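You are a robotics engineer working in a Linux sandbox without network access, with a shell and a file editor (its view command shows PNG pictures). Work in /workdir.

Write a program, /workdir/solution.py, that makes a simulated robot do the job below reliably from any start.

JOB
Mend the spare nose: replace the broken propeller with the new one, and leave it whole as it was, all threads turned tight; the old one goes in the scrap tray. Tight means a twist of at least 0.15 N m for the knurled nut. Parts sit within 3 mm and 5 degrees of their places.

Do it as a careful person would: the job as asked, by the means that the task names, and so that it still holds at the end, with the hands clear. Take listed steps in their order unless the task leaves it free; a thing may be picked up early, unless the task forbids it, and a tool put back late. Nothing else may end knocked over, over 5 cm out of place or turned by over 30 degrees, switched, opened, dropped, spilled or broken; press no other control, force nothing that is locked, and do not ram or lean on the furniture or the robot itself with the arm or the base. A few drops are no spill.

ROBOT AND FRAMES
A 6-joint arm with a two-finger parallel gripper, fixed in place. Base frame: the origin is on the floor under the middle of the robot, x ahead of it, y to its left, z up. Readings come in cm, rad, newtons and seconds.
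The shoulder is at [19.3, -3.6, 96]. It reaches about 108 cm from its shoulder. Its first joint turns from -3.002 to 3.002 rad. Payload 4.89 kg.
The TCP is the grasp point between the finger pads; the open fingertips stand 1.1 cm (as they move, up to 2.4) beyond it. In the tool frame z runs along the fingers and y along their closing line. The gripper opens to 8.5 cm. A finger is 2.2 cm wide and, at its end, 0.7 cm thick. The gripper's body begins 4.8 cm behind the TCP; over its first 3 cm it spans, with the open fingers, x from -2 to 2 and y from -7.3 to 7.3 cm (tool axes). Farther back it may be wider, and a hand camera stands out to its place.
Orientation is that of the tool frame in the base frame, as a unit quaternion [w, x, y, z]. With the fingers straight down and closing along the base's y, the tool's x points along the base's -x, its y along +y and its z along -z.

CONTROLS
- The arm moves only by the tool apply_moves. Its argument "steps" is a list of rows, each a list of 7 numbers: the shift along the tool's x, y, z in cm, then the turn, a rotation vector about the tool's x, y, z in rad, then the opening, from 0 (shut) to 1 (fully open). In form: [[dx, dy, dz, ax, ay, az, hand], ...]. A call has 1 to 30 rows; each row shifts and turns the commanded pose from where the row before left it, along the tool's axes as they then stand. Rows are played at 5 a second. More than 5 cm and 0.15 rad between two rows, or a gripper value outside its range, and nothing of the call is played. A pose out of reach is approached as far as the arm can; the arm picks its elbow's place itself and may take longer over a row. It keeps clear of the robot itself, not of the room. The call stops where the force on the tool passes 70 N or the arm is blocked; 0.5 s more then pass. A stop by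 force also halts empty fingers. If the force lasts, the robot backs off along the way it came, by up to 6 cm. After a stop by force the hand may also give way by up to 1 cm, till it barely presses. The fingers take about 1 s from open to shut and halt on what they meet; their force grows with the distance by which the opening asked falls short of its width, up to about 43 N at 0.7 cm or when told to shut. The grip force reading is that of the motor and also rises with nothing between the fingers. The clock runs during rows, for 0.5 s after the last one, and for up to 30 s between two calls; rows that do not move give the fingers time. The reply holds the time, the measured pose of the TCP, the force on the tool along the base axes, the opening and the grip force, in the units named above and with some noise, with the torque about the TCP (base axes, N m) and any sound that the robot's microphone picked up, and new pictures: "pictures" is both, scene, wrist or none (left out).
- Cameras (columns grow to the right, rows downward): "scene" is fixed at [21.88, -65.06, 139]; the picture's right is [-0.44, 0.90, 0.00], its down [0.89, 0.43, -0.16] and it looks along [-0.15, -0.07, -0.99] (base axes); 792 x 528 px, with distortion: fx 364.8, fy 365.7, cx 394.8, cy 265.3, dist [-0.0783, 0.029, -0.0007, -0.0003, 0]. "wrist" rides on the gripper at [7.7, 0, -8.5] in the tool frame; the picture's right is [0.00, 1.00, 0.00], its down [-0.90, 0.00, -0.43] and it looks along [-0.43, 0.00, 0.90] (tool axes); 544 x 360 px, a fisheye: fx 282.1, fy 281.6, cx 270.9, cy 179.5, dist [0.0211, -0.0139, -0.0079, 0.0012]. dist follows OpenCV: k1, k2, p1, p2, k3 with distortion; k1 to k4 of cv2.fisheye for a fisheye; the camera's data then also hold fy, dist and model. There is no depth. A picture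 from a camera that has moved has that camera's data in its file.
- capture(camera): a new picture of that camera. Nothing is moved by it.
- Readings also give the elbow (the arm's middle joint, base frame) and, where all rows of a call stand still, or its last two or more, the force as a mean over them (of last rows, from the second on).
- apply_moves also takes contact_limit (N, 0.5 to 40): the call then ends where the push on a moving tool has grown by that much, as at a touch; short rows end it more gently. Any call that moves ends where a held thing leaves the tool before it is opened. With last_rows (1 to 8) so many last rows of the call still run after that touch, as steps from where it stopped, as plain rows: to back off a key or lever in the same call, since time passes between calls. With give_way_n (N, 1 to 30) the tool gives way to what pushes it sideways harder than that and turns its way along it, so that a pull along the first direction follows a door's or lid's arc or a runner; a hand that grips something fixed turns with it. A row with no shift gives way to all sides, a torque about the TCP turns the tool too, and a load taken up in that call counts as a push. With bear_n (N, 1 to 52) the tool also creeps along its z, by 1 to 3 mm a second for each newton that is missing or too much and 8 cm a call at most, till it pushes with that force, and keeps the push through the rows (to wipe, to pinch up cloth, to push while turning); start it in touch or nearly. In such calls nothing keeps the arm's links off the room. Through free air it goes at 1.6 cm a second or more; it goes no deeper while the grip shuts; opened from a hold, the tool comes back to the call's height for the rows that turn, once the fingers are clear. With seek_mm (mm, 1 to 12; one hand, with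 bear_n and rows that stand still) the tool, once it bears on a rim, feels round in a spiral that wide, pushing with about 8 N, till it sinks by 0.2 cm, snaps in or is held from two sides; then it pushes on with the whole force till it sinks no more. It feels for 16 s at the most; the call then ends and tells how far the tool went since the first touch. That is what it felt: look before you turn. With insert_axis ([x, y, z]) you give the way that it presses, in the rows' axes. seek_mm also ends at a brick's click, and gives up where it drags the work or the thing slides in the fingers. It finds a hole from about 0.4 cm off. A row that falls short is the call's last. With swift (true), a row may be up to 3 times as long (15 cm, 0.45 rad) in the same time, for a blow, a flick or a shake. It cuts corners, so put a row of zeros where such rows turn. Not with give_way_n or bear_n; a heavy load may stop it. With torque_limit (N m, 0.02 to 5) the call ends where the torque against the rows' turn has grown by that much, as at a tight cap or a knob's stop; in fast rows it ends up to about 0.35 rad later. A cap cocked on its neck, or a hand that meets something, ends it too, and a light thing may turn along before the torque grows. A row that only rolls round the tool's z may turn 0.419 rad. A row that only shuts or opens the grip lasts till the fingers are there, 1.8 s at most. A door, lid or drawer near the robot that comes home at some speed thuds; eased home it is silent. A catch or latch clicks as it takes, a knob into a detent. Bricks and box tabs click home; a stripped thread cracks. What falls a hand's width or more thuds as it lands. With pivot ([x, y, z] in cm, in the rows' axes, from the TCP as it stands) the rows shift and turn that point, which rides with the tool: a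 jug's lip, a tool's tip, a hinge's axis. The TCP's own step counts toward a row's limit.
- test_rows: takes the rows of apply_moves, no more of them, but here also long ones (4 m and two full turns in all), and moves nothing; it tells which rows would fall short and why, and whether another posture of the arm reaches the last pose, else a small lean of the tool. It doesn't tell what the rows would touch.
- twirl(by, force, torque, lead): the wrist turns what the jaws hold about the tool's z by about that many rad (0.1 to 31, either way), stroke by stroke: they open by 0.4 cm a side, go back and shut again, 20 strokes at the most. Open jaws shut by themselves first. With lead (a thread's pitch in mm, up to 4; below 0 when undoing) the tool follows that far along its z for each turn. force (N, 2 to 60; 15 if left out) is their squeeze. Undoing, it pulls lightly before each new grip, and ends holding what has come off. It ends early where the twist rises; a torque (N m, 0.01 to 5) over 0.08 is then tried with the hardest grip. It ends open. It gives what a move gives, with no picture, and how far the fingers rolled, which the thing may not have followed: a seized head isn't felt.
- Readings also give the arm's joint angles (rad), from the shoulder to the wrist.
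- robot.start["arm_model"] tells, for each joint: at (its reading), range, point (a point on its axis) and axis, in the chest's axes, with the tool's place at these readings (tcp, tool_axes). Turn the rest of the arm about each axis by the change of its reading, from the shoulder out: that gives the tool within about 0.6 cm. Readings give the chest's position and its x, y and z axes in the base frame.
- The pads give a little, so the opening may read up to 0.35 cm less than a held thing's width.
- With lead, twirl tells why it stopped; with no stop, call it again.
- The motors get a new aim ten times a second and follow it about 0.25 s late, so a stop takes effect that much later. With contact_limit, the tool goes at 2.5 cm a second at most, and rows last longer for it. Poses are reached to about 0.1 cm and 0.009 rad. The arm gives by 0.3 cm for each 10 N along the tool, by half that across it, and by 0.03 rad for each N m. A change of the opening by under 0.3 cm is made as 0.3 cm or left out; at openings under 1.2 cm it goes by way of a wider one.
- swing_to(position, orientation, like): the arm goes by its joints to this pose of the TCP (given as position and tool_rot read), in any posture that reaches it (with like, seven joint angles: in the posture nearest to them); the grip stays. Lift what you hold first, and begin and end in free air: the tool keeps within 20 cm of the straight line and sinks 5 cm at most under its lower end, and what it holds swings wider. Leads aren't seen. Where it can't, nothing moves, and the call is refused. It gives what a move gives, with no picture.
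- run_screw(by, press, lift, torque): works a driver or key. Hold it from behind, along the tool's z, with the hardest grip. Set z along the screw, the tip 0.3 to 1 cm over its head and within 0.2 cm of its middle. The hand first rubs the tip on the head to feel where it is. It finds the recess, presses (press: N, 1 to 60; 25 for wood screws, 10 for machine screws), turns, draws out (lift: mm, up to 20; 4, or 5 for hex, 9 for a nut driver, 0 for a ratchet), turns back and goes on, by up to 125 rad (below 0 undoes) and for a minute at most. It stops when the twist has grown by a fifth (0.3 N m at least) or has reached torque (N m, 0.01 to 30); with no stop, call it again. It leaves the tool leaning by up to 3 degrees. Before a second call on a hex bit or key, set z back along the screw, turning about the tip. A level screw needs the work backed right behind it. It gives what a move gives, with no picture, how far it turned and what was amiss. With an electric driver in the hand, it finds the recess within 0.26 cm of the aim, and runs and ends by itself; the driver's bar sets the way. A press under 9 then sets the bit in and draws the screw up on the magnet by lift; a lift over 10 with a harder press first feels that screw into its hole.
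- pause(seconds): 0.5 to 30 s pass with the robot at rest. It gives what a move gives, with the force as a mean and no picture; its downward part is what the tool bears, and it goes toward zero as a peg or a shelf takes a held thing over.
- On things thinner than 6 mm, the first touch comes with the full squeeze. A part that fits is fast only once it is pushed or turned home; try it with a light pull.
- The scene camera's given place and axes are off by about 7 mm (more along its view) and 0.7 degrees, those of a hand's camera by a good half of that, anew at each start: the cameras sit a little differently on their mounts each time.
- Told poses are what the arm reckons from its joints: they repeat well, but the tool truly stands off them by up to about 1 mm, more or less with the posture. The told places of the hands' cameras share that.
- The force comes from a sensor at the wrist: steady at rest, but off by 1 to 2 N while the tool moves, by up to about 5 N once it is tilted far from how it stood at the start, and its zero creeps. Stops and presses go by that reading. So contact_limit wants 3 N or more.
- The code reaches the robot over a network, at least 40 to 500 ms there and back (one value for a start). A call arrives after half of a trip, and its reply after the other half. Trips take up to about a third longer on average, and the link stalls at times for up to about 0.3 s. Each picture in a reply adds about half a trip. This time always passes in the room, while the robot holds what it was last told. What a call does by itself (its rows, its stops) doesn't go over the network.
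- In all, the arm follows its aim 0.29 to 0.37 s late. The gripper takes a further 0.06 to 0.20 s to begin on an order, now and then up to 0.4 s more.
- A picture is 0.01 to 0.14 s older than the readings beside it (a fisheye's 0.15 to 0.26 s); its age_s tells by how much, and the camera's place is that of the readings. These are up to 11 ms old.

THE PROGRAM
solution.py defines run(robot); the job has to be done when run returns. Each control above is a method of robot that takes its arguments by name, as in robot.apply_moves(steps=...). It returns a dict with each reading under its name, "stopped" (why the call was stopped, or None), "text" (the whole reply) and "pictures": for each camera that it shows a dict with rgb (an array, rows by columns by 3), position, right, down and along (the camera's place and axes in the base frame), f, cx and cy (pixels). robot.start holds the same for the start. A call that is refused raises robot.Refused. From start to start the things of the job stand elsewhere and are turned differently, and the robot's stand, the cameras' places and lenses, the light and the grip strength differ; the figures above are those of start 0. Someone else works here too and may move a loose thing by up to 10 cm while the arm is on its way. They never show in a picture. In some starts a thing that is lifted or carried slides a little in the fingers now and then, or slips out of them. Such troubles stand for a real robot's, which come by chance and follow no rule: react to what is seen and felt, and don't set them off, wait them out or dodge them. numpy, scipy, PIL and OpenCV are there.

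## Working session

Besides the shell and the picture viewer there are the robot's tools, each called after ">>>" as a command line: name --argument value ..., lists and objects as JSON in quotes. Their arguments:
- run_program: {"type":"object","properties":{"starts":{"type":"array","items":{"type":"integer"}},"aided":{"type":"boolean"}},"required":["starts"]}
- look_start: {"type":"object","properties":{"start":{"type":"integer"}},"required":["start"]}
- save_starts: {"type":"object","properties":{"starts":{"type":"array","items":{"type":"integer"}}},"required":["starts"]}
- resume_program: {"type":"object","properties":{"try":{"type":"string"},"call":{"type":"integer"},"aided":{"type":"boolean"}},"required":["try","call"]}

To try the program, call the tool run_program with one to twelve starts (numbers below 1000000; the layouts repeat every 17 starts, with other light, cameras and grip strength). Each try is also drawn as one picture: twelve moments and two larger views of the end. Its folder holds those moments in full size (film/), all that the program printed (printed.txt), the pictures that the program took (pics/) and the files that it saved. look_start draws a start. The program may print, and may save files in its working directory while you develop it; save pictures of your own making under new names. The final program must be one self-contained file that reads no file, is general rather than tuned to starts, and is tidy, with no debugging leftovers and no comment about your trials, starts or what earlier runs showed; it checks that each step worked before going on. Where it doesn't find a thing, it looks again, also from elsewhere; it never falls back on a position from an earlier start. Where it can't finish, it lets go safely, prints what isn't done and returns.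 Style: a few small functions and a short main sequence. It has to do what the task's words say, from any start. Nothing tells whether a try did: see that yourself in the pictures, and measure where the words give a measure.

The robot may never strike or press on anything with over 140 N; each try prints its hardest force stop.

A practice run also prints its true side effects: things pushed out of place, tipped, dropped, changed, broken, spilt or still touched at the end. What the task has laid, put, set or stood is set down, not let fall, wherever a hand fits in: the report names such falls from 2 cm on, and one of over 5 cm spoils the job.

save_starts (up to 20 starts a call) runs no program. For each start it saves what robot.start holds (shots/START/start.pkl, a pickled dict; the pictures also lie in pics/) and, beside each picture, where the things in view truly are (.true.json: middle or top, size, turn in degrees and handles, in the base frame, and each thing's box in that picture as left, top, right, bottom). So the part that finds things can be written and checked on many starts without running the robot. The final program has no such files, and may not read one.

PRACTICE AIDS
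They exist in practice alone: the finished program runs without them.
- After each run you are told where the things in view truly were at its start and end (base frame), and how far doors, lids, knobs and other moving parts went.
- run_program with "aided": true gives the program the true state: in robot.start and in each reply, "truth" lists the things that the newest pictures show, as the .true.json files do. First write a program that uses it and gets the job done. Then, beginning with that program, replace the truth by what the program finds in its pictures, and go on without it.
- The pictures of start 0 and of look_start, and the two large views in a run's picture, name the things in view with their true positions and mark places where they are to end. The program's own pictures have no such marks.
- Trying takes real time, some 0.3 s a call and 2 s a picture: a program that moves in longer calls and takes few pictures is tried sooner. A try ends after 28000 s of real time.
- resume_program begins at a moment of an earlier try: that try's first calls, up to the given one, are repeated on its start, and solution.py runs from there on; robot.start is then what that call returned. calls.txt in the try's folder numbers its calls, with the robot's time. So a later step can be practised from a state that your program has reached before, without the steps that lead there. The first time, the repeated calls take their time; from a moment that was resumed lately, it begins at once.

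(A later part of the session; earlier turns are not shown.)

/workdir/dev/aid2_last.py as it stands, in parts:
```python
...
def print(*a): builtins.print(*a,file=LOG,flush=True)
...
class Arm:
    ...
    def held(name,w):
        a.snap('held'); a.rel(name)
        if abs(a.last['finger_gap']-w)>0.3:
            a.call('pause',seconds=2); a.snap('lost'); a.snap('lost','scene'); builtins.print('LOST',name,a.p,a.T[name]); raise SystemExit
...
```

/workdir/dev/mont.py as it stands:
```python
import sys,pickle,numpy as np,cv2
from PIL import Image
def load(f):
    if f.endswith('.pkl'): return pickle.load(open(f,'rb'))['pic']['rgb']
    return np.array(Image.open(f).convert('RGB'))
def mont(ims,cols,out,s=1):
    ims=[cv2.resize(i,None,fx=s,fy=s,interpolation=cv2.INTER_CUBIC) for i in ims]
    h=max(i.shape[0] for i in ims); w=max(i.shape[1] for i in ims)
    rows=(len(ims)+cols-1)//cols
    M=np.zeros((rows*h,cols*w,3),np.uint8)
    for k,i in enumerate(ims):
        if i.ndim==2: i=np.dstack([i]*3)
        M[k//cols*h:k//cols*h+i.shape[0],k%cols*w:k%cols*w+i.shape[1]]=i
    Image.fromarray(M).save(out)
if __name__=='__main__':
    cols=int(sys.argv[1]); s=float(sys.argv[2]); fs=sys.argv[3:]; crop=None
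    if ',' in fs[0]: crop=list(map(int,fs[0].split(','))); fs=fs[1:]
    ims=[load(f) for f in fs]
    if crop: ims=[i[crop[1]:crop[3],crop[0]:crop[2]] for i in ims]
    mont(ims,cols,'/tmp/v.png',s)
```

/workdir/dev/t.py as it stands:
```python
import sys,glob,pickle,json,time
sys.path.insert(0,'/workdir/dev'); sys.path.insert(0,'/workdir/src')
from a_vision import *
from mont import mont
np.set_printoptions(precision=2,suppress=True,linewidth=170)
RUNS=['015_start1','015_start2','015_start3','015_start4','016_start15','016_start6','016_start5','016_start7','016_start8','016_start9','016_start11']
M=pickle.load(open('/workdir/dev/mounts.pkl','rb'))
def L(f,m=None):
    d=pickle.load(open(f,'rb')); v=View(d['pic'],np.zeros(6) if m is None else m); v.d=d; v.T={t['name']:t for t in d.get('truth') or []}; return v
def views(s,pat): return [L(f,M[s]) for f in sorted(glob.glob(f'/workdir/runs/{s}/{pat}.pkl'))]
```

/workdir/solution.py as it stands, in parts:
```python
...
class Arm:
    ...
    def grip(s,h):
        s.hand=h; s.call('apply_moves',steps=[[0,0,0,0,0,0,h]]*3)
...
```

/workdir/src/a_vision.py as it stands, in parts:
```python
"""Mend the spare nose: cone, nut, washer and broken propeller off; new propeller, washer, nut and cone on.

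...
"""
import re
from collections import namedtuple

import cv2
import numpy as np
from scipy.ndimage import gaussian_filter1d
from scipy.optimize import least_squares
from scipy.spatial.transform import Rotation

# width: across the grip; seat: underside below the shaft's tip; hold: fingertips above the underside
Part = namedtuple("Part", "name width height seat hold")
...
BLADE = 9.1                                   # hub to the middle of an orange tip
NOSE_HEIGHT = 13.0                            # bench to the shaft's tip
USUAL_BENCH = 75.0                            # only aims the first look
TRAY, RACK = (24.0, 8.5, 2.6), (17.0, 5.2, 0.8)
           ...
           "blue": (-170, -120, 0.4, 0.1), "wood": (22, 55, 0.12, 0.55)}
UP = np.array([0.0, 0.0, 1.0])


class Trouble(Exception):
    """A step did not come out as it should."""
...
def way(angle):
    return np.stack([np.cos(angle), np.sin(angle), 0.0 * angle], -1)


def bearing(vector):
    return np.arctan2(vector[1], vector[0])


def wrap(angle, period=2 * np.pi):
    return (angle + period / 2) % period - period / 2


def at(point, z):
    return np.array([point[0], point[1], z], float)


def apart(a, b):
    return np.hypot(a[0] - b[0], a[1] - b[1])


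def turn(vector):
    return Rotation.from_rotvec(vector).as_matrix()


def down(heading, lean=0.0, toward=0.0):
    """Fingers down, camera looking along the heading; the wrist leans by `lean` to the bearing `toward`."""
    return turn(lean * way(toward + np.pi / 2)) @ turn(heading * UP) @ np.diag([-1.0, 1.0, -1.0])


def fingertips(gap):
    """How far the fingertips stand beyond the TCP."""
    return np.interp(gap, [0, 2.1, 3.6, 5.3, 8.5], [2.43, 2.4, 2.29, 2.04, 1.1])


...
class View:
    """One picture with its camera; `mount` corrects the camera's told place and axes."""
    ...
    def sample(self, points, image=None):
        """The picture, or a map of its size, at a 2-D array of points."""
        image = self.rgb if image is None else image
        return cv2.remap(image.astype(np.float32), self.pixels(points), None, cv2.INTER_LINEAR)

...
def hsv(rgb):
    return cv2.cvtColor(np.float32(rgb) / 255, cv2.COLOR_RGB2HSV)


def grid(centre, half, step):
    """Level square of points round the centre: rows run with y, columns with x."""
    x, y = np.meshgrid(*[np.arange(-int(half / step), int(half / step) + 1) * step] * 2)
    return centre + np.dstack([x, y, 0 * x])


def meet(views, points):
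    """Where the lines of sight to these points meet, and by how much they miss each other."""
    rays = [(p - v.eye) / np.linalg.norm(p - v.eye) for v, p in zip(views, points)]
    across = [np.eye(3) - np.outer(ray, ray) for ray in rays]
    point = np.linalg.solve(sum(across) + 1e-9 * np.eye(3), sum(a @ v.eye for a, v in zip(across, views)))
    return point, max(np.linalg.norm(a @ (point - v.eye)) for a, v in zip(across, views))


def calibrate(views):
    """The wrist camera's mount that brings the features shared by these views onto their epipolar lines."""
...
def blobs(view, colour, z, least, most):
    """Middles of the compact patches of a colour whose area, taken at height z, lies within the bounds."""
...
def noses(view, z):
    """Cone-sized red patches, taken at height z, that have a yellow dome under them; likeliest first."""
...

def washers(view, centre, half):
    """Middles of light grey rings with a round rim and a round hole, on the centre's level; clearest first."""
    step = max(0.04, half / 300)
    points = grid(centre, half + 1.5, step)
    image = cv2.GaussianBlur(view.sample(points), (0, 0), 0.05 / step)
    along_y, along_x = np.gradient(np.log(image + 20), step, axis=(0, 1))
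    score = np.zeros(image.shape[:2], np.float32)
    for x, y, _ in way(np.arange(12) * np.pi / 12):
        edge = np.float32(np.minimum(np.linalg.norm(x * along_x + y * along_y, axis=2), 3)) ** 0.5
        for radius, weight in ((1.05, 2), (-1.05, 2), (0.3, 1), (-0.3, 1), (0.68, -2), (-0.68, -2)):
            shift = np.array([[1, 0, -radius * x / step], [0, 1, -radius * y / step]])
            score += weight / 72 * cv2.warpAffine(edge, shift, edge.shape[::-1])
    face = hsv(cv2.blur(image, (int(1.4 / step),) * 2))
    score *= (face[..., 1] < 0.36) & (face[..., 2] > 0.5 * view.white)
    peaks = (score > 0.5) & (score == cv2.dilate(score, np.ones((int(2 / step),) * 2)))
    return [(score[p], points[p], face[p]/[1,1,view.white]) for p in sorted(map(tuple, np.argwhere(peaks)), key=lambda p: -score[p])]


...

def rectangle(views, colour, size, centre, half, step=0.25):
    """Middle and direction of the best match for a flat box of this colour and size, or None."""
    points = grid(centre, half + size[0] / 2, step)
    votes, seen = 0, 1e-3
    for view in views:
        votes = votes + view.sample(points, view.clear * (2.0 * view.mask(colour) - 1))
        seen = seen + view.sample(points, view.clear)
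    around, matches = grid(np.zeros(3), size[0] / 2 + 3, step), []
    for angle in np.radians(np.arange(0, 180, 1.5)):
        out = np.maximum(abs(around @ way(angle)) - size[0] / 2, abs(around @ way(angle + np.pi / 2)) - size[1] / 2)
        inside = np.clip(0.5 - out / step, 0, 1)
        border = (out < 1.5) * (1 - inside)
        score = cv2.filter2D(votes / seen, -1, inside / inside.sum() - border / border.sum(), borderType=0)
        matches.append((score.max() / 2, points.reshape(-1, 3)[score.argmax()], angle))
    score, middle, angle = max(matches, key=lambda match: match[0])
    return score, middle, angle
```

View /tmp/v.png

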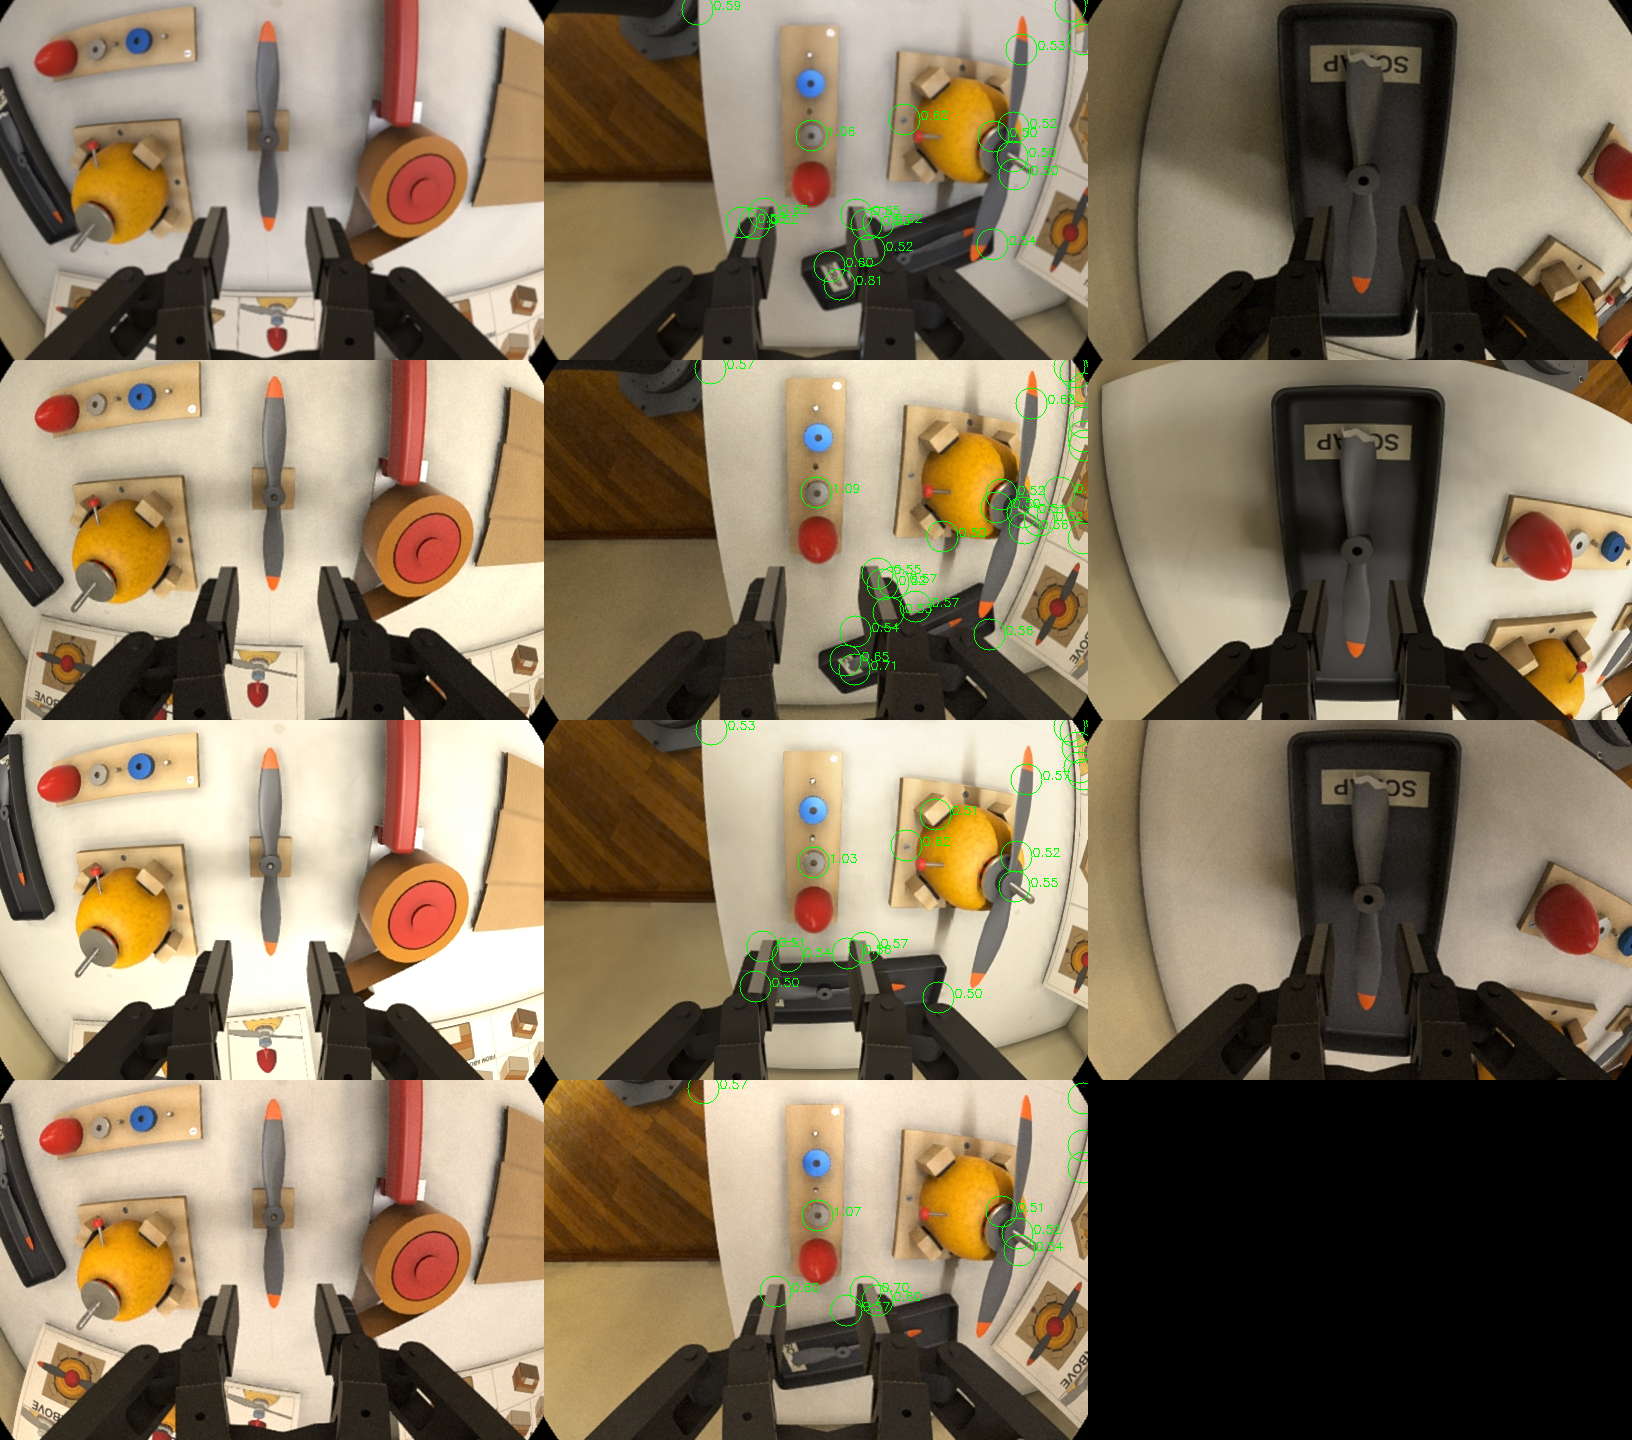

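```bash
cd /workdir; python3 - <<'E'
s=open('/workdir/src/a_vision.py').read()
a=s.index('def washers('); b=s.index('def rectangle(')
s=s[:a]+'''def rings(view, centre, half, least, brightness=0.0):
    """Middles of grey faces with a washer's rim and hole, on the centre's level; clearest first."""
    step = max(0.04, half / 300)
    points = grid(centre, half + 1.5, step)
    image = cv2.GaussianBlur(view.sample(points), (0, 0), 0.05 / step)
    along_y, along_x = np.gradient(np.log(image + 20), step, axis=(0, 1))
    score = np.zeros(image.shape[:2], np.float32)
    for x, y, _ in way(np.arange(12) * np.pi / 12):
        edge = np.float32(np.minimum(np.linalg.norm(x * along_x + y * along_y, axis=2), 3)) ** 0.5
        for radius, weight in ((1.03, 2), (-1.03, 2), (0.3, 1), (-0.3, 1), (0.67, -2), (-0.67, -2)):
            shift = np.array([[1, 0, -radius * x / step], [0, 1, -radius * y / step]])
            score += weight / 72 * cv2.warpAffine(edge, shift, edge.shape[::-1])
    _, saturation, value = cv2.split(hsv(cv2.blur(image, (int(1.4 / step),) * 2)))
    score *= (saturation < 0.4) & (value > brightness * view.white) & (view.sample(points, view.clear) > 0.5)
    peaks = (score > least) & (score == cv2.dilate(score, np.ones((int(2 / step),) * 2)))
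    return list(points[peaks][np.argsort(-score[peaks])])


'''+s[b:]
s=s.replace("from scipy.ndimage import gaussian_filter1d\n","").replace("    return score, middle, angle\n","    return (middle, angle) if score > 0.45 else None\n")
open('/workdir/src/a_vision.py','w').write(s)
exec(open('/workdir/dev/t.py').read())
for s in RUNS:
    print(s[9:],end=' ')
    for v in views(s,'*intray')+views(s,'*bare')+views(s,'*far')[:2]+views(s,'*lost')[:1]:
      for nm in ('broken propeller','new propeller'):
        o=v.T.get(nm)
        if not o or o['centre'][2]>80: continue
        z=o['foot_top_z'][1]
        for q in blobs(v,'orange',z-0.4,0.4,3)[:9]:
            if apart(q,o['centre'])>10: continue
            r=[(th,p) for th in (1,.9,.8,.7,.6,.5,.4) for p in rings(v,at(q,z),10,th) if abs(apart(p,q)-9.1)<0.5][:1]
            if r: print(nm[0],r[0][0],round(apart(r[0][1],o['centre']),1),end=' | ')
            else: print(nm[0],'none',end=' | ')
            break
    print()
E
```

```text
1 b 0.8 1.2 | n 0.8 0.1 | b 0.5 16.0 | 
2 b 0.7 1.4 | n 0.9 0.0 | n 1 0.2 | 
3 
4 b 0.8 1.5 | n 0.8 0.2 | 
15 b 1 1.3 | b 1 1.2 | n 1 0.1 | 
6 b 1 1.4 | b none | b 1 1.5 | n 0.9 0.2 | 
5 b 1 1.3 | b none | b none | n 0.9 0.3 | b none | 
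7 b 1 1.5 | b none | b 1 1.5 | n 1 0.1 | b none | 
8 b 1 1.4 | b 0.8 1.4 | n 0.8 0.1 | b none | 
9 b 1 1.3 | n none | b 0.4 12.3 | b 1 1.2 | n 0.8 0.0 | b 0.4 9.5 | 
11 n 1 0.2 | 
```

```bash
cd /workdir; python3 - <<'E'
s=open('/workdir/src/a_vision.py').read()
a=s.index('# width: across'); b=s.index('BLADE =')
s=s[:a]+'''# width: across the grip; seat: its underside below the shaft's tip when fitted;
# hold, mark: height over its underside of the fingertips, and of what the camera measures
Part = namedtuple("Part", "name width seat hold mark")
CONE = Part("spinner cone", 3.95, 2.5, 0.6, 1.4)
NUT = Part("knurled nut", 2.4, 1.9, 0.1, 1.0)
WASHER = Part("washer", 2.08, 2.6, 0.1, 0.7)
OLD = Part("broken propeller", 1.9, 3.6, 0.15, 1.0)
NEW = Part("new propeller", 1.9, 3.6, 0.15, 0.6)
'''+s[b:]
a=s.index('def down('); b=s.index('def fingertips')
s=s[:a]+'''def facing(heading, pitch=0.0, roll=0.0):
    """Turn to a heading; pitch raises the front, roll the left side."""
    return Rotation.from_euler("ZXY", [heading, roll, -pitch]).as_matrix()


'''+s[b:]
s=s.replace("UP = np.array([0.0, 0.0, 1.0])\n","UP = np.array([0.0, 0.0, 1.0])\nDOWN = np.diag([-1.0, 1.0, -1.0])             # tool axes: fingers down, camera looking along +x\n")
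s=s.replace("import re\n","")
s+='''

def marks(view, part, near, within):
    """Where a part may be in this view, nearest first: its middle, or a propeller's two ends."""
    z = near[2]
    if part is CONE:
        found = [[p] for p in blobs(view, "red", z, 8, 20)]
    elif part is NUT:
        found = [[p] for p in blobs(view, "blue", z, 2.3, 7)]
    elif part is WASHER:
        found = [[p] for p in rings(view, near, within, 0.75, brightness=0.45)[:2]]
    else:
        tips = [p for p in blobs(view, "orange", z, 0.45, 2.6) if apart(p, near) < within + BLADE]
        found = [[a, b] for a, b in combinations(tips, 2) if abs(apart(a, b) - 2 * BLADE) < 1.5]
        hubs = [[tip, hub] for tip in tips for hub in rings(view, tip, BLADE, 0.6)[:3]
                if abs(apart(tip, hub) - BLADE) < 0.8]
        if part is OLD:
            found = [[tip, 2 * hub - tip] for tip, hub in hubs if all(apart(2 * hub - tip, p) > 2 for p in tips)]
        else:
            found = [pair for pair in found if any(apart(np.mean(pair, 0), hub) < 1.5 for _, hub in hubs)]
    found = [np.array(points) for points in found if apart(np.mean(points, 0), near) < within]
    return sorted(found, key=lambda points: apart(points.mean(0), near))
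'''
s=s.replace("from collections import namedtuple\n","from collections import namedtuple\nfrom itertools import combinations, product\n")
open('/workdir/src/a_vision.py','w').write(s)
E
cat > src/b_job.py <<'E'


# ---------------------------------------------------------------- moving

class Arm:
    """The robot's controls in terms of the base frame; notices when the held part is gone."""

    def __init__(self, robot):
        self.robot, self.opening, self.mount, self.held = robot, 1.0, np.zeros(6), None
        self.chest = np.array(robot.start["chest position"]), np.array(robot.start["chest axes"]).T
        self.base = at(self.chest[0] + self.chest[1] @ robot.start["arm_model"]["point"][0], 0)
        self.read(robot.start)

    def read(self, reply):
        self.place, self.force = np.array(reply["position"], float), np.array(reply["wrist_force"], float)
        self.axes = Rotation.from_quat(np.roll(reply["tool_rot"], -1)).as_matrix()
        self.gap, self.joints, self.twist = reply["finger_gap"], reply["joint angles"], reply["torque"][2]

    def do(self, control, **arguments):
        reply = getattr(self.robot, control)(**arguments)
        self.read(reply)
        if self.held and (self.gap < 0.6 * self.held.width or "left the tool" in reply["text"]):
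            self.held = None
            raise Trouble("it slipped out of the fingers")
        return reply

    def stay(self, rows=3, **limits):
        return self.do("apply_moves", steps=[[0, 0, 0, 0, 0, 0, self.opening]] * rows, **limits)

    def set_gap(self, gap):
        self.opening = min(1.0, gap / 8.5)
        self.stay()

    def outward(self, place):
        """The heading at which the wrist's last joint stands in the middle of its range."""
        return bearing(place - self.base) - 0.17

    def easiest(self, heading, place):
        """The heading or its opposite, whichever turns the wrist less."""
        return self.outward(place) + wrap(heading - self.outward(place), np.pi)

    def rows(self, place, axes, step, angle):
        """Rows that lead round the base to a pose, turning the way that keeps the wrist within its range."""
        aim = self.place - self.axes @ (self.force @ self.axes * [0.015, 0.015, 0.03])   # before the arm gave
        first, last = (np.array([apart(p, self.base), bearing(p - self.base), p[2]]) for p in (aim, place))
        z, w = Rotation.from_matrix(axes @ self.axes.T).as_quat()[2:]
        wrist = self.joints[6] + last[1] - first[1]
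        yaw = wrist - wrap(wrist - 2 * np.arctan2(z, w))
        tilt = Rotation.from_matrix(turn(-yaw * UP) @ axes @ self.axes.T).as_rotvec()
        length = np.linalg.norm((last - first) * [1, max(first[0], last[0]), 1])
        poses = []
        for t in np.linspace(0, 1, int(max(length / step, (abs(yaw) + np.linalg.norm(tilt)) / angle)) + 2):
            radius, round_base, height = first + t * (last - first)
            poses.append((at(radius * way(round_base), height), turn(t * yaw * UP) @ turn(t * tilt) @ self.axes))
        return [np.r_[a.T @ (q - p), Rotation.from_matrix(a.T @ b).as_rotvec(), self.opening].tolist()
                for (p, a), (q, b) in zip(poses, poses[1:])]

    def go(self, place, axes=None, step=4.0, **limits):
        """Move to a pose; with a contact_limit, tell whether a touch ended the move."""
        axes = self.axes if axes is None else axes
        rows = self.rows(place, axes, step, 0.14) + [[0, 0, 0, 0, 0, 0, self.opening]]
        for first in range(0, len(rows), 30):
            if self.do("apply_moves", steps=rows[first:first + 30], **limits)["stopped"] and limits:
                return True
        if np.linalg.norm(self.place - place) > 0.8 or Rotation.from_matrix(self.axes.T @ axes).magnitude() > 0.08:
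            raise Trouble("the arm did not get there")
        return False

    def creep(self, place):
        return self.go(place, step=0.15, contact_limit=4)

    def reaches(self, place, axes):
        return "fall short" not in self.robot.test_rows(steps=self.rows(place, axes, 20, 0.7))["text"]

    def within_reach(self, place, axes):
        """The place, drawn toward the base as far as need be."""
        while apart(place, self.base) > 70 and not self.reaches(place, axes):
            place = place - 2 * way(bearing(place - self.base))
        return place

    def look(self, place, heading, pitch=0.0):
        axes = facing(heading, pitch) @ DOWN
        self.go(self.within_reach(place, axes), axes)
        return View(self.robot.capture(camera="wrist")["pictures"]["wrist"], self.mount)

    def swing(self, joints):
        """Go by the joints to these angles, if the robot finds a way."""
        model = self.robot.start["arm_model"]
        place, axes = np.array(model["tcp"]), np.array(model["tool_axes"]).T
        for k in reversed(range(len(joints))):
            change = turn(np.array(model["axis"][k]) * (joints[k] - model["at"][k]))
            place, axes = model["point"][k] + change @ (place - model["point"][k]), change @ axes
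        try:
            return self.do("swing_to", position=(self.chest[0] + self.chest[1] @ place).tolist(), like=joints,
                           orientation=np.roll(Rotation.from_matrix(self.chest[1] @ axes).as_quat(), 1).tolist())
        except self.robot.Refused:
            return None

    def raise_elbow(self):
        """An arm that starts leaning back over its base is brought into the usual elbow-up posture."""
        base, wrist = self.joints[0], self.joints[6]
        if abs(wrap(base - bearing(self.place - self.base))) > np.pi / 2:
            ways = product((-0.1, 0.1, -0.3), (1.3, 1.0), (0, 0.4, -0.4), (0, 0.7, -0.7))
            if not any(self.swing([base + aside, lift, 0.0, elbow, lift + elbow, np.pi / 2, wrist + roll])
                       for lift, elbow, aside, roll in ways):
                raise Trouble("the arm cannot change its posture")


# ---------------------------------------------------------------- the work place

class Job:
    """What is known of the work place in this run."""

    def __init__(self, robot):
        self.arm = Arm(robot)
        self.tip = None                  # of the shaft
        self.heading = None              # along the fitted propeller
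        self.tray = None                 # middle
        self.spots = {}                  # part: where to lay it aside, and the heading for that
        self.places = {}                 # part: the middle of its underside, as last known
        self.seated = {CONE, NUT, WASHER, OLD}
        self.heights = {}                # part: its underside as seen before the repair
        self.grip = None                 # TCP and tool axes in the held part's frame

    @property
    def bench(self):
        return self.tip[2] - NOSE_HEIGHT

    def seat(self, part):
        return self.tip - part.seat * UP

    def over(self, place):
        """The TCP above a place, high enough to pass over the nose."""
        return at(place, self.tip[2] + 6)

    def hand_for(self, foot, frame):
        return foot + frame @ self.grip[0], frame @ self.grip[1]


def nose_guesses(arm):
    """Likely places of the cone: from the scene camera, then from the wrist as it sweeps the bench."""
    z = USUAL_BENCH + NOSE_HEIGHT - 1
    yield from noses(View(arm.robot.capture(camera="scene")["pictures"]["scene"]), z)
    for angle in sorted(np.arange(-1.6, 1.7, 0.53), key=lambda a: abs(a - bearing(arm.place - arm.base))):
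        yield from noses(arm.look(at(arm.base + 66 * way(angle), z + 28), angle), z)


def find_nose(arm):
    for guess in nose_guesses(arm):
        out = arm.outward(guess)
        arm.go(at(arm.base + apart(arm.place, arm.base) * way(out), max(arm.place[2], guess[2] + 25)),
               facing(out) @ DOWN)
        views = [arm.look(guess + facing(out) @ [-12, side, 25], out) for side in (-6, 6)]
        for points in product(*(noses(view, guess[2])[:2] for view in views)):
            cone, miss = meet(views, points)
            if miss < 0.7 and any(apart(p, cone) < 1 for p in blobs(views[1], "red", cone[2], 9.5, 16)):
                return cone, views
    raise Trouble("the nose is nowhere to be seen")


def survey(job):
    """Find the nose, check the wrist camera's mount round it, and find the rack, the tray and both propellers."""
    arm = job.arm
    arm.raise_elbow()
    cone, views = find_nose(arm)
    out = arm.outward(cone)
    for back, height, aside, pitch in ((7, 18, 1.1, 0), (7, 18, -0.6, 0), (7, 10, 0.4, 0.5), (0, 9, -0.8, 0),
                                       (0, 9, 0.8, 0)):
        views.append(arm.look(cone + facing(out) @ [-back, 0, height], out + aside, pitch))
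    arm.mount = calibrate(views)
    job.tip = cone + (CONE.seat - CONE.mark) * UP
    foot, _ = sight_at_seat(job, CONE)
    job.tip, job.heights[CONE] = foot + CONE.seat * UP, foot[2]
    blades = [tip - job.tip for view in views[-2:] for tip in blobs(view, "orange", job.seat(OLD)[2] + 0.6, 0.7, 2)
              if abs(apart(tip, job.tip) - BLADE) < 0.5]
    rack = rectangle(views[:4], "wood", RACK, at(job.tip, job.bench + RACK[2]), 22)
    if not blades or not rack:
        raise Trouble("the broken propeller or the rack is not to be seen")
    job.heading = job.arm.easiest(bearing(np.median(blades, 0)), job.tip)
    job.places = {part: job.seat(part) for part in job.seated}
    job.spots = rack_spots(job, views[3], *rack)
    job.tray = find_tray(job, views[:4])[0]
    find(job, NEW)


def rack_spots(job, view, middle, angle):
    """Flat places on the rack, clear of its pegs, for the small parts; the bench before it for a propeller."""
    def roughness(spots):
        return sum(view.sample(grid(spot, 1.2, 0.1)).mean(2).std() for spot in spots)

    spots = min(([middle + side * along * way(angle) for along in (-6.2, -1.6, 3.3)] for side in (1, -1)),
                key=roughness)
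    front = way(angle + np.pi / 2) * np.sign(way(angle + np.pi / 2) @ (middle - job.tip))
    spots += [at(middle + 5.5 * front + 0.3 * (spots[2] - spots[0]), job.bench)] * 2
    return {part: (spot, job.arm.easiest(angle, spot)) for part, spot in zip((CONE, WASHER, NUT, OLD, NEW), spots)}


def lookouts(job):
    """Wide views of the work place from several sides."""
    out = job.arm.outward(job.tip)
    for back, aside in ((12, 0.4), (3, 1.6), (3, -1.2), (-4, 0.4), (20, -0.5), (0, 2.6), (0, -2.4)):
        view = job.arm.look(job.tip + facing(out) @ [-back, 0, 19], out + aside)
        yield view


def find_tray(job, views):
    more = lookouts(job)
    while True:
        tray = rectangle(views, "black", TRAY, at(job.tip, job.bench + 0.6 * TRAY[2]), 36)
        if tray:
            return tray
        views = list(islice(more, 2))
        if not views:
            raise Trouble("the scrap tray is nowhere to be seen")


def sight(job, part, foot):
    """Measure a part that is near `foot` from two sides: its underside's middle and, of a propeller, its run."""
    arm, seen, blind = job.arm, [], 0
    arm.opening = 1.0
    for aside in (0.8, -0.8, 0.8, 0.0, -1.6, 1.6, 0.0):
        view = arm.look(job.over(foot), arm.outward(foot) + aside)
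        found = marks(view, part, foot + part.mark * UP, 11)
        blind += not found
        if blind > 1 + 2 * bool(seen):
            break
        if found and apart(found[0].mean(0), foot) > 3:
            foot, seen = at(found[0].mean(0), foot[2]), []
        elif found:
            seen = seen[-1:] + [(view, found[0])]
        if found and len(seen) == 2:
            views, (a, b) = zip(*seen)
            ends, misses = zip(*(meet(views, pair) for pair in zip(a, b if apart(a[0], b[0]) < BLADE else b[::-1])))
            middle = np.mean(ends, 0)
            if max(misses) < 0.25 and job.bench - 1 < middle[2] < job.tip[2] + 4 and marks(view, part, middle, 1):
                job.places[part] = middle - part.mark * UP
                return job.places[part], ends[0] - middle
    return None


def sight_at_seat(job, part):
    found = sight(job, part, job.seat(part))
    if not found or apart(found[0], job.tip) > 2:
        raise Trouble(f"the {part.name} is not to be seen on the nose")
    return found


def find(job, part):
    """Measure a part where it was last known, or else wherever the wide views hint at it."""
    def guesses():
        if part in job.places:
            yield job.places[part]
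        for view in lookouts(job):
            for level, within in ((at(job.tip, job.bench + 0.7), 32), (job.seat(part), 4)):
                for points in marks(view, part, level + part.mark * UP, within)[:2]:
                    yield at(points.mean(0), level[2])

    for guess in guesses():
        found = sight(job, part, guess)
        if found:
            return found
    raise Trouble("it is nowhere to be seen")


# ---------------------------------------------------------------- taking and laying down

def rise(job):
    arm = job.arm
    if arm.place[2] < job.over(arm.place)[2] - 0.5:
        arm.go(arm.place - 4 * arm.axes[:, 2], step=0.4 if arm.held else 2)
        arm.go(arm.within_reach(job.over(arm.place), arm.axes))


def approach(job, place, axes):
    """Go up, across, and down along the fingers to a pose; tell whether something was touched on the way down."""
    arm = job.arm
    rise(job)
    back = place - min(6, job.over(place)[2] - place[2]) * axes[:, 2]
    arm.go(arm.within_reach(job.over(back), axes), axes)
    return any(arm.go(p, axes, step=0.5, contact_limit=5) for p in (arm.within_reach(back, axes), place))


def grasp(job, part, foot, heading, pitch=0.0, roll=0.0, feel=False):
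    """Shut the fingers on a part; with `feel`, they first touch what it lies on."""
    arm = job.arm
    axes = facing(heading, pitch, roll) @ DOWN
    pad = np.array([0.6 * np.sign(pitch), 0, fingertips(part.width)])
    place = foot + (part.hold + 0.5 * abs(pitch) + abs(roll) * part.width / 2) * UP - axes @ pad
    arm.set_gap(part.width + 1.5)
    if approach(job, place + (1.5 if part is not CONE else 1.0) * UP, axes):
        raise Trouble("something is in the way of the hand")
    if arm.creep(place - 0.8 * feel * UP):
        arm.go(arm.place + 0.22 * UP)
    if arm.place[2] > place[2] + 0.8:
        raise Trouble("something is in the way of the fingers")
    arm.set_gap(0)
    if abs(arm.gap - part.width) > 0.3:
        raise Trouble("the fingers did not get hold of it")
    arm.held = part
    job.grip = facing(heading).T @ (place - foot), facing(heading).T @ axes


def release(job):
    arm = job.arm
    arm.held = None
    arm.set_gap(arm.gap + 1.2)
    rise(job)


def lower(job, foot, frame):
    """Bring the held part down till it rests; tell how much higher than `foot` that was."""
    place, axes = job.hand_for(foot, frame)
    if not (approach(job, place + 1.5 * UP, axes) or job.arm.creep(place - 1.5 * UP)):
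        raise Trouble("there is nothing to set it on")
    return job.arm.place[2] - place[2]


def park(job, part):
    spot, heading = job.spots[part]
    lower(job, spot, facing(heading))
    job.places[part] = spot
    release(job)


def stances(job, part, foot, run):
    """Headings, pitches and rolls for taking a part, best first."""
    if part in (OLD, NEW):
        return [(job.arm.easiest(bearing(run), foot), 0, 0)]
    return [(job.spots[part][1], 0, 0)]


def take(job, part, attempt):
    """Get the part into the hand; tell whether it is held squarely."""
    if part in job.seated:
        job.seated.remove(part)
        foot, stance = job.seat(part), (job.heading, 0, 0)
    else:
        foot, run = find(job, part)
        choices = stances(job, part, foot, run)
        stance = choices[attempt % len(choices)]
    on_shaft = apart(foot, job.tip) < 0.6
    grasp(job, part, foot, *stance, feel=part in (NUT, WASHER, OLD) and not on_shaft)
    if part is NUT and on_shaft:
        unscrew(job.arm)
    return not any(stance[1:])


def move(job, part, put):
    """Take a part and put it; after a mishap, find it and take it afresh."""
    arm = job.arm
    for attempt in range(7):
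        try:
            if arm.held:
                park(job, part)
            if take(job, part, attempt) or put in (park, scrap):
                return put(job, part)
        except Trouble as trouble:
            print(f"{part.name}: {trouble}")
            if not arm.held:
                release(job)
    raise Trouble(f"gave up on the {part.name}")


# ---------------------------------------------------------------- the steps

def measure_shaft(job):
    """See the shaft's axis in the nut, and feel the height of its tip."""
    arm = job.arm
    foot, _ = sight_at_seat(job, NUT)
    job.heights[NUT] = foot[2]
    arm.set_gap(0)
    place = at(foot, job.tip[2] + fingertips(0))
    if approach(job, place + 1.2 * UP, facing(job.heading) @ DOWN) or not arm.creep(place - 0.8 * UP):
        raise Trouble("the shaft's tip is not where it was seen")
    job.tip = at(foot, arm.place[2] - fingertips(0) + 0.05)
    rise(job)


def unscrew(arm):
    arm.do("apply_moves", steps=[[0, 0, 0, 0, 0, -0.1, 0]] * 8)   # breaks it loose with the hardest grip
    arm.held = None
    if not any("come off" in arm.do("twirl", by=-25, force=20, lead=-1)["text"] for _ in range(5)):
        raise Trouble("it does not come off its thread")
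    arm.held = NUT


def scrap(job, part):
    """Lay the broken propeller lengthwise into the tray, rolling the hand where the tray is far."""
    arm = job.arm
    rise(job)
    out = arm.outward(job.tray)
    views = [arm.look(job.over(job.tray) + 10 * UP, out + aside) for aside in (-1.0, 0.3)]
    job.tray, angle = find_tray(job, views)
    heading = arm.easiest(angle, job.tray)
    foot = at(job.tray - (0.8 + 1.35 * job.whole_blade) * way(heading), job.bench + 0.4)
    for roll in np.arange(5) * 0.12 * np.sign(wrap(out - heading)):
        frame = facing(heading, 0, roll)
        place, axes = job.hand_for(foot, frame)
        if arm.reaches(place + 3 * UP + way(out), axes):
            break
    if lower(job, foot, frame) > 1.2:
        raise Trouble("it does not reach the tray's floor")
    job.places[part] = foot
    release(job)
    hub, run = find(job, part)
    ends = (np.array([hub + 1.11 * run, hub - 0.82 * run]) - job.tray) @ facing(heading)
    if (abs(ends[:, :2]) > np.array(TRAY[:2]) / 2).any() or hub[2] > job.bench + 1.5:
        raise Trouble("it does not lie in the tray")


def fit(job, part, proud=0.0):
    """Lower the held part onto the shaft, feeling for the hole if need be, till it stands `proud` over its seat."""
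    arm = job.arm
    place, axes = job.hand_for(job.seat(part) + proud * UP, facing(job.heading))
    if not approach(job, place + (part.seat - proud + 1) * UP, axes):
        arm.creep(place - 0.7 * UP)
    for reach in (4, 8):
        if arm.place[2] > place[2] + 0.55:
            arm.stay(bear_n=6, seek_mm=reach)
    if abs(arm.place[2] - place[2]) > 0.55:
        raise Trouble("it does not go down the shaft")
    job.places[part] = job.seat(part)


def fit_propeller(job, part):
    fit(job, part)
    release(job)
    for _ in range(4):
        foot, run = sight_at_seat(job, part)
        if abs(foot[2] - job.seat(part)[2]) > 0.5:
            raise Trouble("it does not lie on the backplate")
        askew = wrap(bearing(run) - job.heading, np.pi)
        if abs(askew) < 0.035:
            return
        grasp(job, part, job.seat(part), job.heading + askew)
        job.arm.go(job.arm.place, facing(job.heading) @ DOWN)
        release(job)
    raise Trouble("it does not stay in line")


def fit_washer(job, part):
    fit(job, part)
    release(job)


def fit_nut(job, part):
    """Run the nut down its thread, then turn it in small steps with the hardest grip till it is tight."""
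    arm = job.arm
    fit(job, part, proud=0.6)
    arm.held = None
    if not any("rose to" in arm.do("twirl", by=25, force=20, lead=1, torque=0.3)["text"] for _ in range(5)):
        raise Trouble("it does not run down its thread")
    arm.set_gap(arm.gap)
    arm.go(job.hand_for(job.seat(part), facing(job.heading))[0], facing(job.heading) @ DOWN)
    slack = arm.twist
    arm.set_gap(0)
    for _ in range(40):
        if arm.twist - slack > 0.27:
            break
        arm.do("apply_moves", steps=[[0, 0, 0, 0, 0, 0.015, 0], [0] * 7])
    else:
        raise Trouble("it does not get tight")
    release(job)
    check_height(job, part)


def fit_cone(job, part):
    fit(job, part, proud=0.15)
    if "snap" not in job.arm.stay(8, bear_n=27)["text"]:
        raise Trouble("it does not snap on")
    job.arm.go(job.arm.place)
    release(job)
    check_height(job, part)


def check_height(job, part):
    if abs(sight_at_seat(job, part)[0][2] - job.heights[part]) > 0.3:
        raise Trouble("it does not sit as low as before")


def withdraw(job):
    """Set down what is still held and take the hand away."""
    with suppress(Trouble, job.arm.robot.Refused):
        if job.arm.held:
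            park(job, job.arm.held)
    with suppress(Trouble, job.arm.robot.Refused):
        if job.tip is not None:
            release(job)
            job.arm.look(job.tip + facing(job.arm.outward(job.tip)) @ [-14, 0, 20], job.arm.outward(job.tip))


def run(robot):
    job = Job(robot)
    steps = [("find the nose and its parts", survey),
             ("take the cone off", move, CONE, park),
             ("measure the shaft", measure_shaft),
             ("undo the nut", move, NUT, park),
             ("take the washer off", move, WASHER, park),
             ("lay the broken propeller in the scrap tray", move, OLD, scrap),
             ("fit the new propeller", move, NEW, fit_propeller),
             ("fit the washer", move, WASHER, fit_washer),
             ("tighten the nut", move, NUT, fit_nut),
             ("snap the cone on", move, CONE, fit_cone)]
    try:
        while steps:
            _, step, *arguments = steps[0]
            step(job, *arguments)
            steps.pop(0)
        print("The nose is mended.")
    except (Trouble, robot.Refused) as trouble:
        print(f"Stopped: {trouble}. Not done: " + "; ".join(step[0] for step in steps))
    withdraw(job)
E
python3 - <<'E'
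s=open('/workdir/src/a_vision.py').read()
s=s.replace("from itertools import combinations, product\n","from contextlib import suppress\nfrom itertools import combinations, islice, product\n")
open('/workdir/src/a_vision.py','w').write(s)
s=open('/workdir/src/b_job.py').read()
s=s.replace('''    job.heading = job.arm.easiest(bearing(np.median(blades, 0)), job.tip)
''','''    job.run = np.median(blades, 0)
    job.heading = arm.easiest(bearing(job.run), job.tip)
''')
s=s.replace('''        foot, stance = job.seat(part), (job.heading, 0, 0)
''','''        foot, run, stance = job.seat(part), job.run, (job.heading, 0, 0)
''').replace('''    if part is NUT and on_shaft:''','''    job.whole_blade = np.sign(run @ way(stance[0]))
    if part is NUT and on_shaft:''')
open('/workdir/src/b_job.py','w').write(s)
E
cat > dev/hook.py <<'E'


# ======== development hook
import pickle as _pk, builtins as _b, traceback as _tb
_LOG = open('log.txt', 'w'); _N = [0]; _T = {}; _C = [0]; _JOB = []
def _log(*a): _b.print(*a, file=_LOG, flush=True)
def print(*a): _log('PRINT', *a); _b.print('[%s]' % _C[0], *a)
np.set_printoptions(precision=2, suppress=True, linewidth=200)
_SKIP = ('elbow','joint angles','chest position','chest axes','clock','position','torque','wrist_force','finger_gap','gripper_force','tool_rot',"joints allow a turn about the tool's z of",'mean force')
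class _Spy:
    def __init__(s, r): s.r = r; s.start = r.start; s.Refused = r.Refused; s.last = r.start
    def __getattr__(s, name):
        def call(**k):
            if name == 'apply_moves' and 'DROP' in globals(): k = DROP(s, k)
            l = getattr(s.r, name)(**k); _C[0] += 1
            for t in l.get('truth') or []: _T[t['name']] = t
            if name == 'capture':
                _N[0] += 1; _pk.dump(dict(pic=l['pictures'][k['camera']], truth=l.get('truth'), mount=_JOB[0].arm.mount), open('%03d.pkl' % _N[0], 'wb')); _log('  pic', _N[0])
            elif name == 'test_rows':
                if 'every row' not in l['text']: _log('  test', l['text'][:110])
            else:
                s.last = l
                _log('  #%d' % _C[0], name[:5], l.get('clock'), l.get('position'), l.get('wrist_force'), l['torque'][2], l.get('finger_gap'), 'q7 %.1f' % l['joint angles'][6], {a: b for a, b in k.items() if a not in ('steps', 'position', 'orientation')} or '', *[x[:150] for x in l['text'].split('\n') if x.split(':')[0] not in _SKIP and 'changed by as much' not in x])
            return l
        return call
def _wrap(name):
    f = globals()[name]
    def g(*a, **k):
        _log(name.upper(), *[x.name if isinstance(x, Part) else getattr(x, '__name__', x) for x in a[1:] if not isinstance(x, (list, View)) and np.ndim(x) < 2 or isinstance(x, Part)], k or '')
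        r = f(*a, **k)
        if r is not None and name not in ('find_nose',): _log(' ->', name, r)
        if name == 'sight':
            t = [v for n, v in _T.items() if a[1].name in n]
            if t: _log('    truth', t[0].get('centre'), t[0].get('foot_top_z'), t[0].get('yaw'), t[0].get('tilt'))
        return r
    g.__name__ = name; globals()[name] = g
for _n in ('sight', 'grasp', 'park', 'scrap', 'fit', 'lower', 'find_tray', 'calibrate', 'measure_shaft', 'rack_spots', 'find_nose'): _wrap(_n)
_init = Job.__init__
def _i(s, r): _init(s, r); _JOB.append(s)
Job.__init__ = _i
_run = run
def run(robot): _run(_Spy(robot))
E
cat > build.sh <<'E'
#!/bin/sh
cd /workdir; cat src/a_vision.py src/b_job.py "$@" > solution.py && python3 -m py_compile solution.py && wc -l solution.py
E
chmod +x build.sh; ./build.sh dev/hook.py
```

```text
815 solution.py
```

>>> run_program --starts '[0,10]' --aided true

```text
start 0: the program ran to its end; ended at 939 s after 312 calls; force stops 0; side effects: none; picture: runs/019_start0/film.png
truly, at the start (base frame, cm): new propeller middle [27.5, -64.3, 76.5], turned -45.0 degrees; spinner cone middle [20.4, -78.4, 86.8], turned -135.0 degrees; broken propeller middle [19.5, -79.4, 83.9], turned -135.0 degrees; scrap tray top [1.0, -84.6, 74.4], turned -109.0 degrees
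truly, at the end (base frame, cm): new propeller middle [20.5, -78.4, 83.9], turned -135.0 degrees; spinner cone middle [20.4, -78.4, 86.8], turned -134.0 degrees; broken propeller middle [0.0, -84.8, 74.9], turned -19.0 degrees; scrap tray top [1.0, -84.6, 74.4], turned -109.0 degrees; red tape gun middle [37.2, -55.0, 76.9], turned -43.0 degrees; scrap tray middle [1.0, -84.6, 75.3], turned -109.0 degrees
truly, parts that move: brown carton right wall turns from 90 (shut) to 0 (open) degrees: 2 at the start, 2 to 2 on the way, 2 at the end; brown carton right top flap turns from 90 (shut) to 0 (open) degrees: -0 at the start, -0 to -0 on the way, -0 at the end; brown carton right bottom flap turns from 90 (shut) to 0 (open) degrees: -0 at the start, -0 to -0 on the way, -0 at the end; brown carton back wall turns from 90 (shut) to 0 (open) degrees: 178 at the start, 178 to 178 on the way, 178 at the end; brown carton back top flap turns from 90 (shut) to 0 (open) degrees: 0 at the start, 0 to 0 on the way, 0 at the end; brown carton back bottom flap turns from 90 (shut) to 0 (open) degrees: 0 at the start, 0 to 0 on the way, 0 at the end
[132] broken propeller: the arm did not get there
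[309] The nose is mended.

start 10: the program ran to its end; ended at 14 s after 4 calls; force stops 0; side effects: none; picture: runs/019_start10/film.png
truly, at the start (base frame, cm): new propeller middle [34.6, -57.2, 76.5], turned -45.0 degrees; spinner cone middle [27.5, -71.4, 86.8], turned -135.0 degrees; broken propeller middle [26.5, -72.3, 83.9], turned -135.0 degrees; scrap tray top [9.9, -75.3, 74.4], turned -144.0 degrees
truly, at the end (base frame, cm): new propeller middle [34.6, -57.2, 76.5], turned -45.0 degrees; spinner cone middle [27.5, -71.4, 86.8], turned -135.0 degrees; broken propeller middle [26.5, -72.3, 83.9], turned -135.0 degrees; scrap tray top [9.9, -75.3, 74.4], turned -144.0 degrees
[4] Stopped: the arm did not get there. Not done: find the nose and its parts; take the cone off; measure the shaft; undo the nut; take the washer off; lay the broken propeller in the scrap tray; fit the new propeller; fit the washer; tighten the nut; snap the cone on
```

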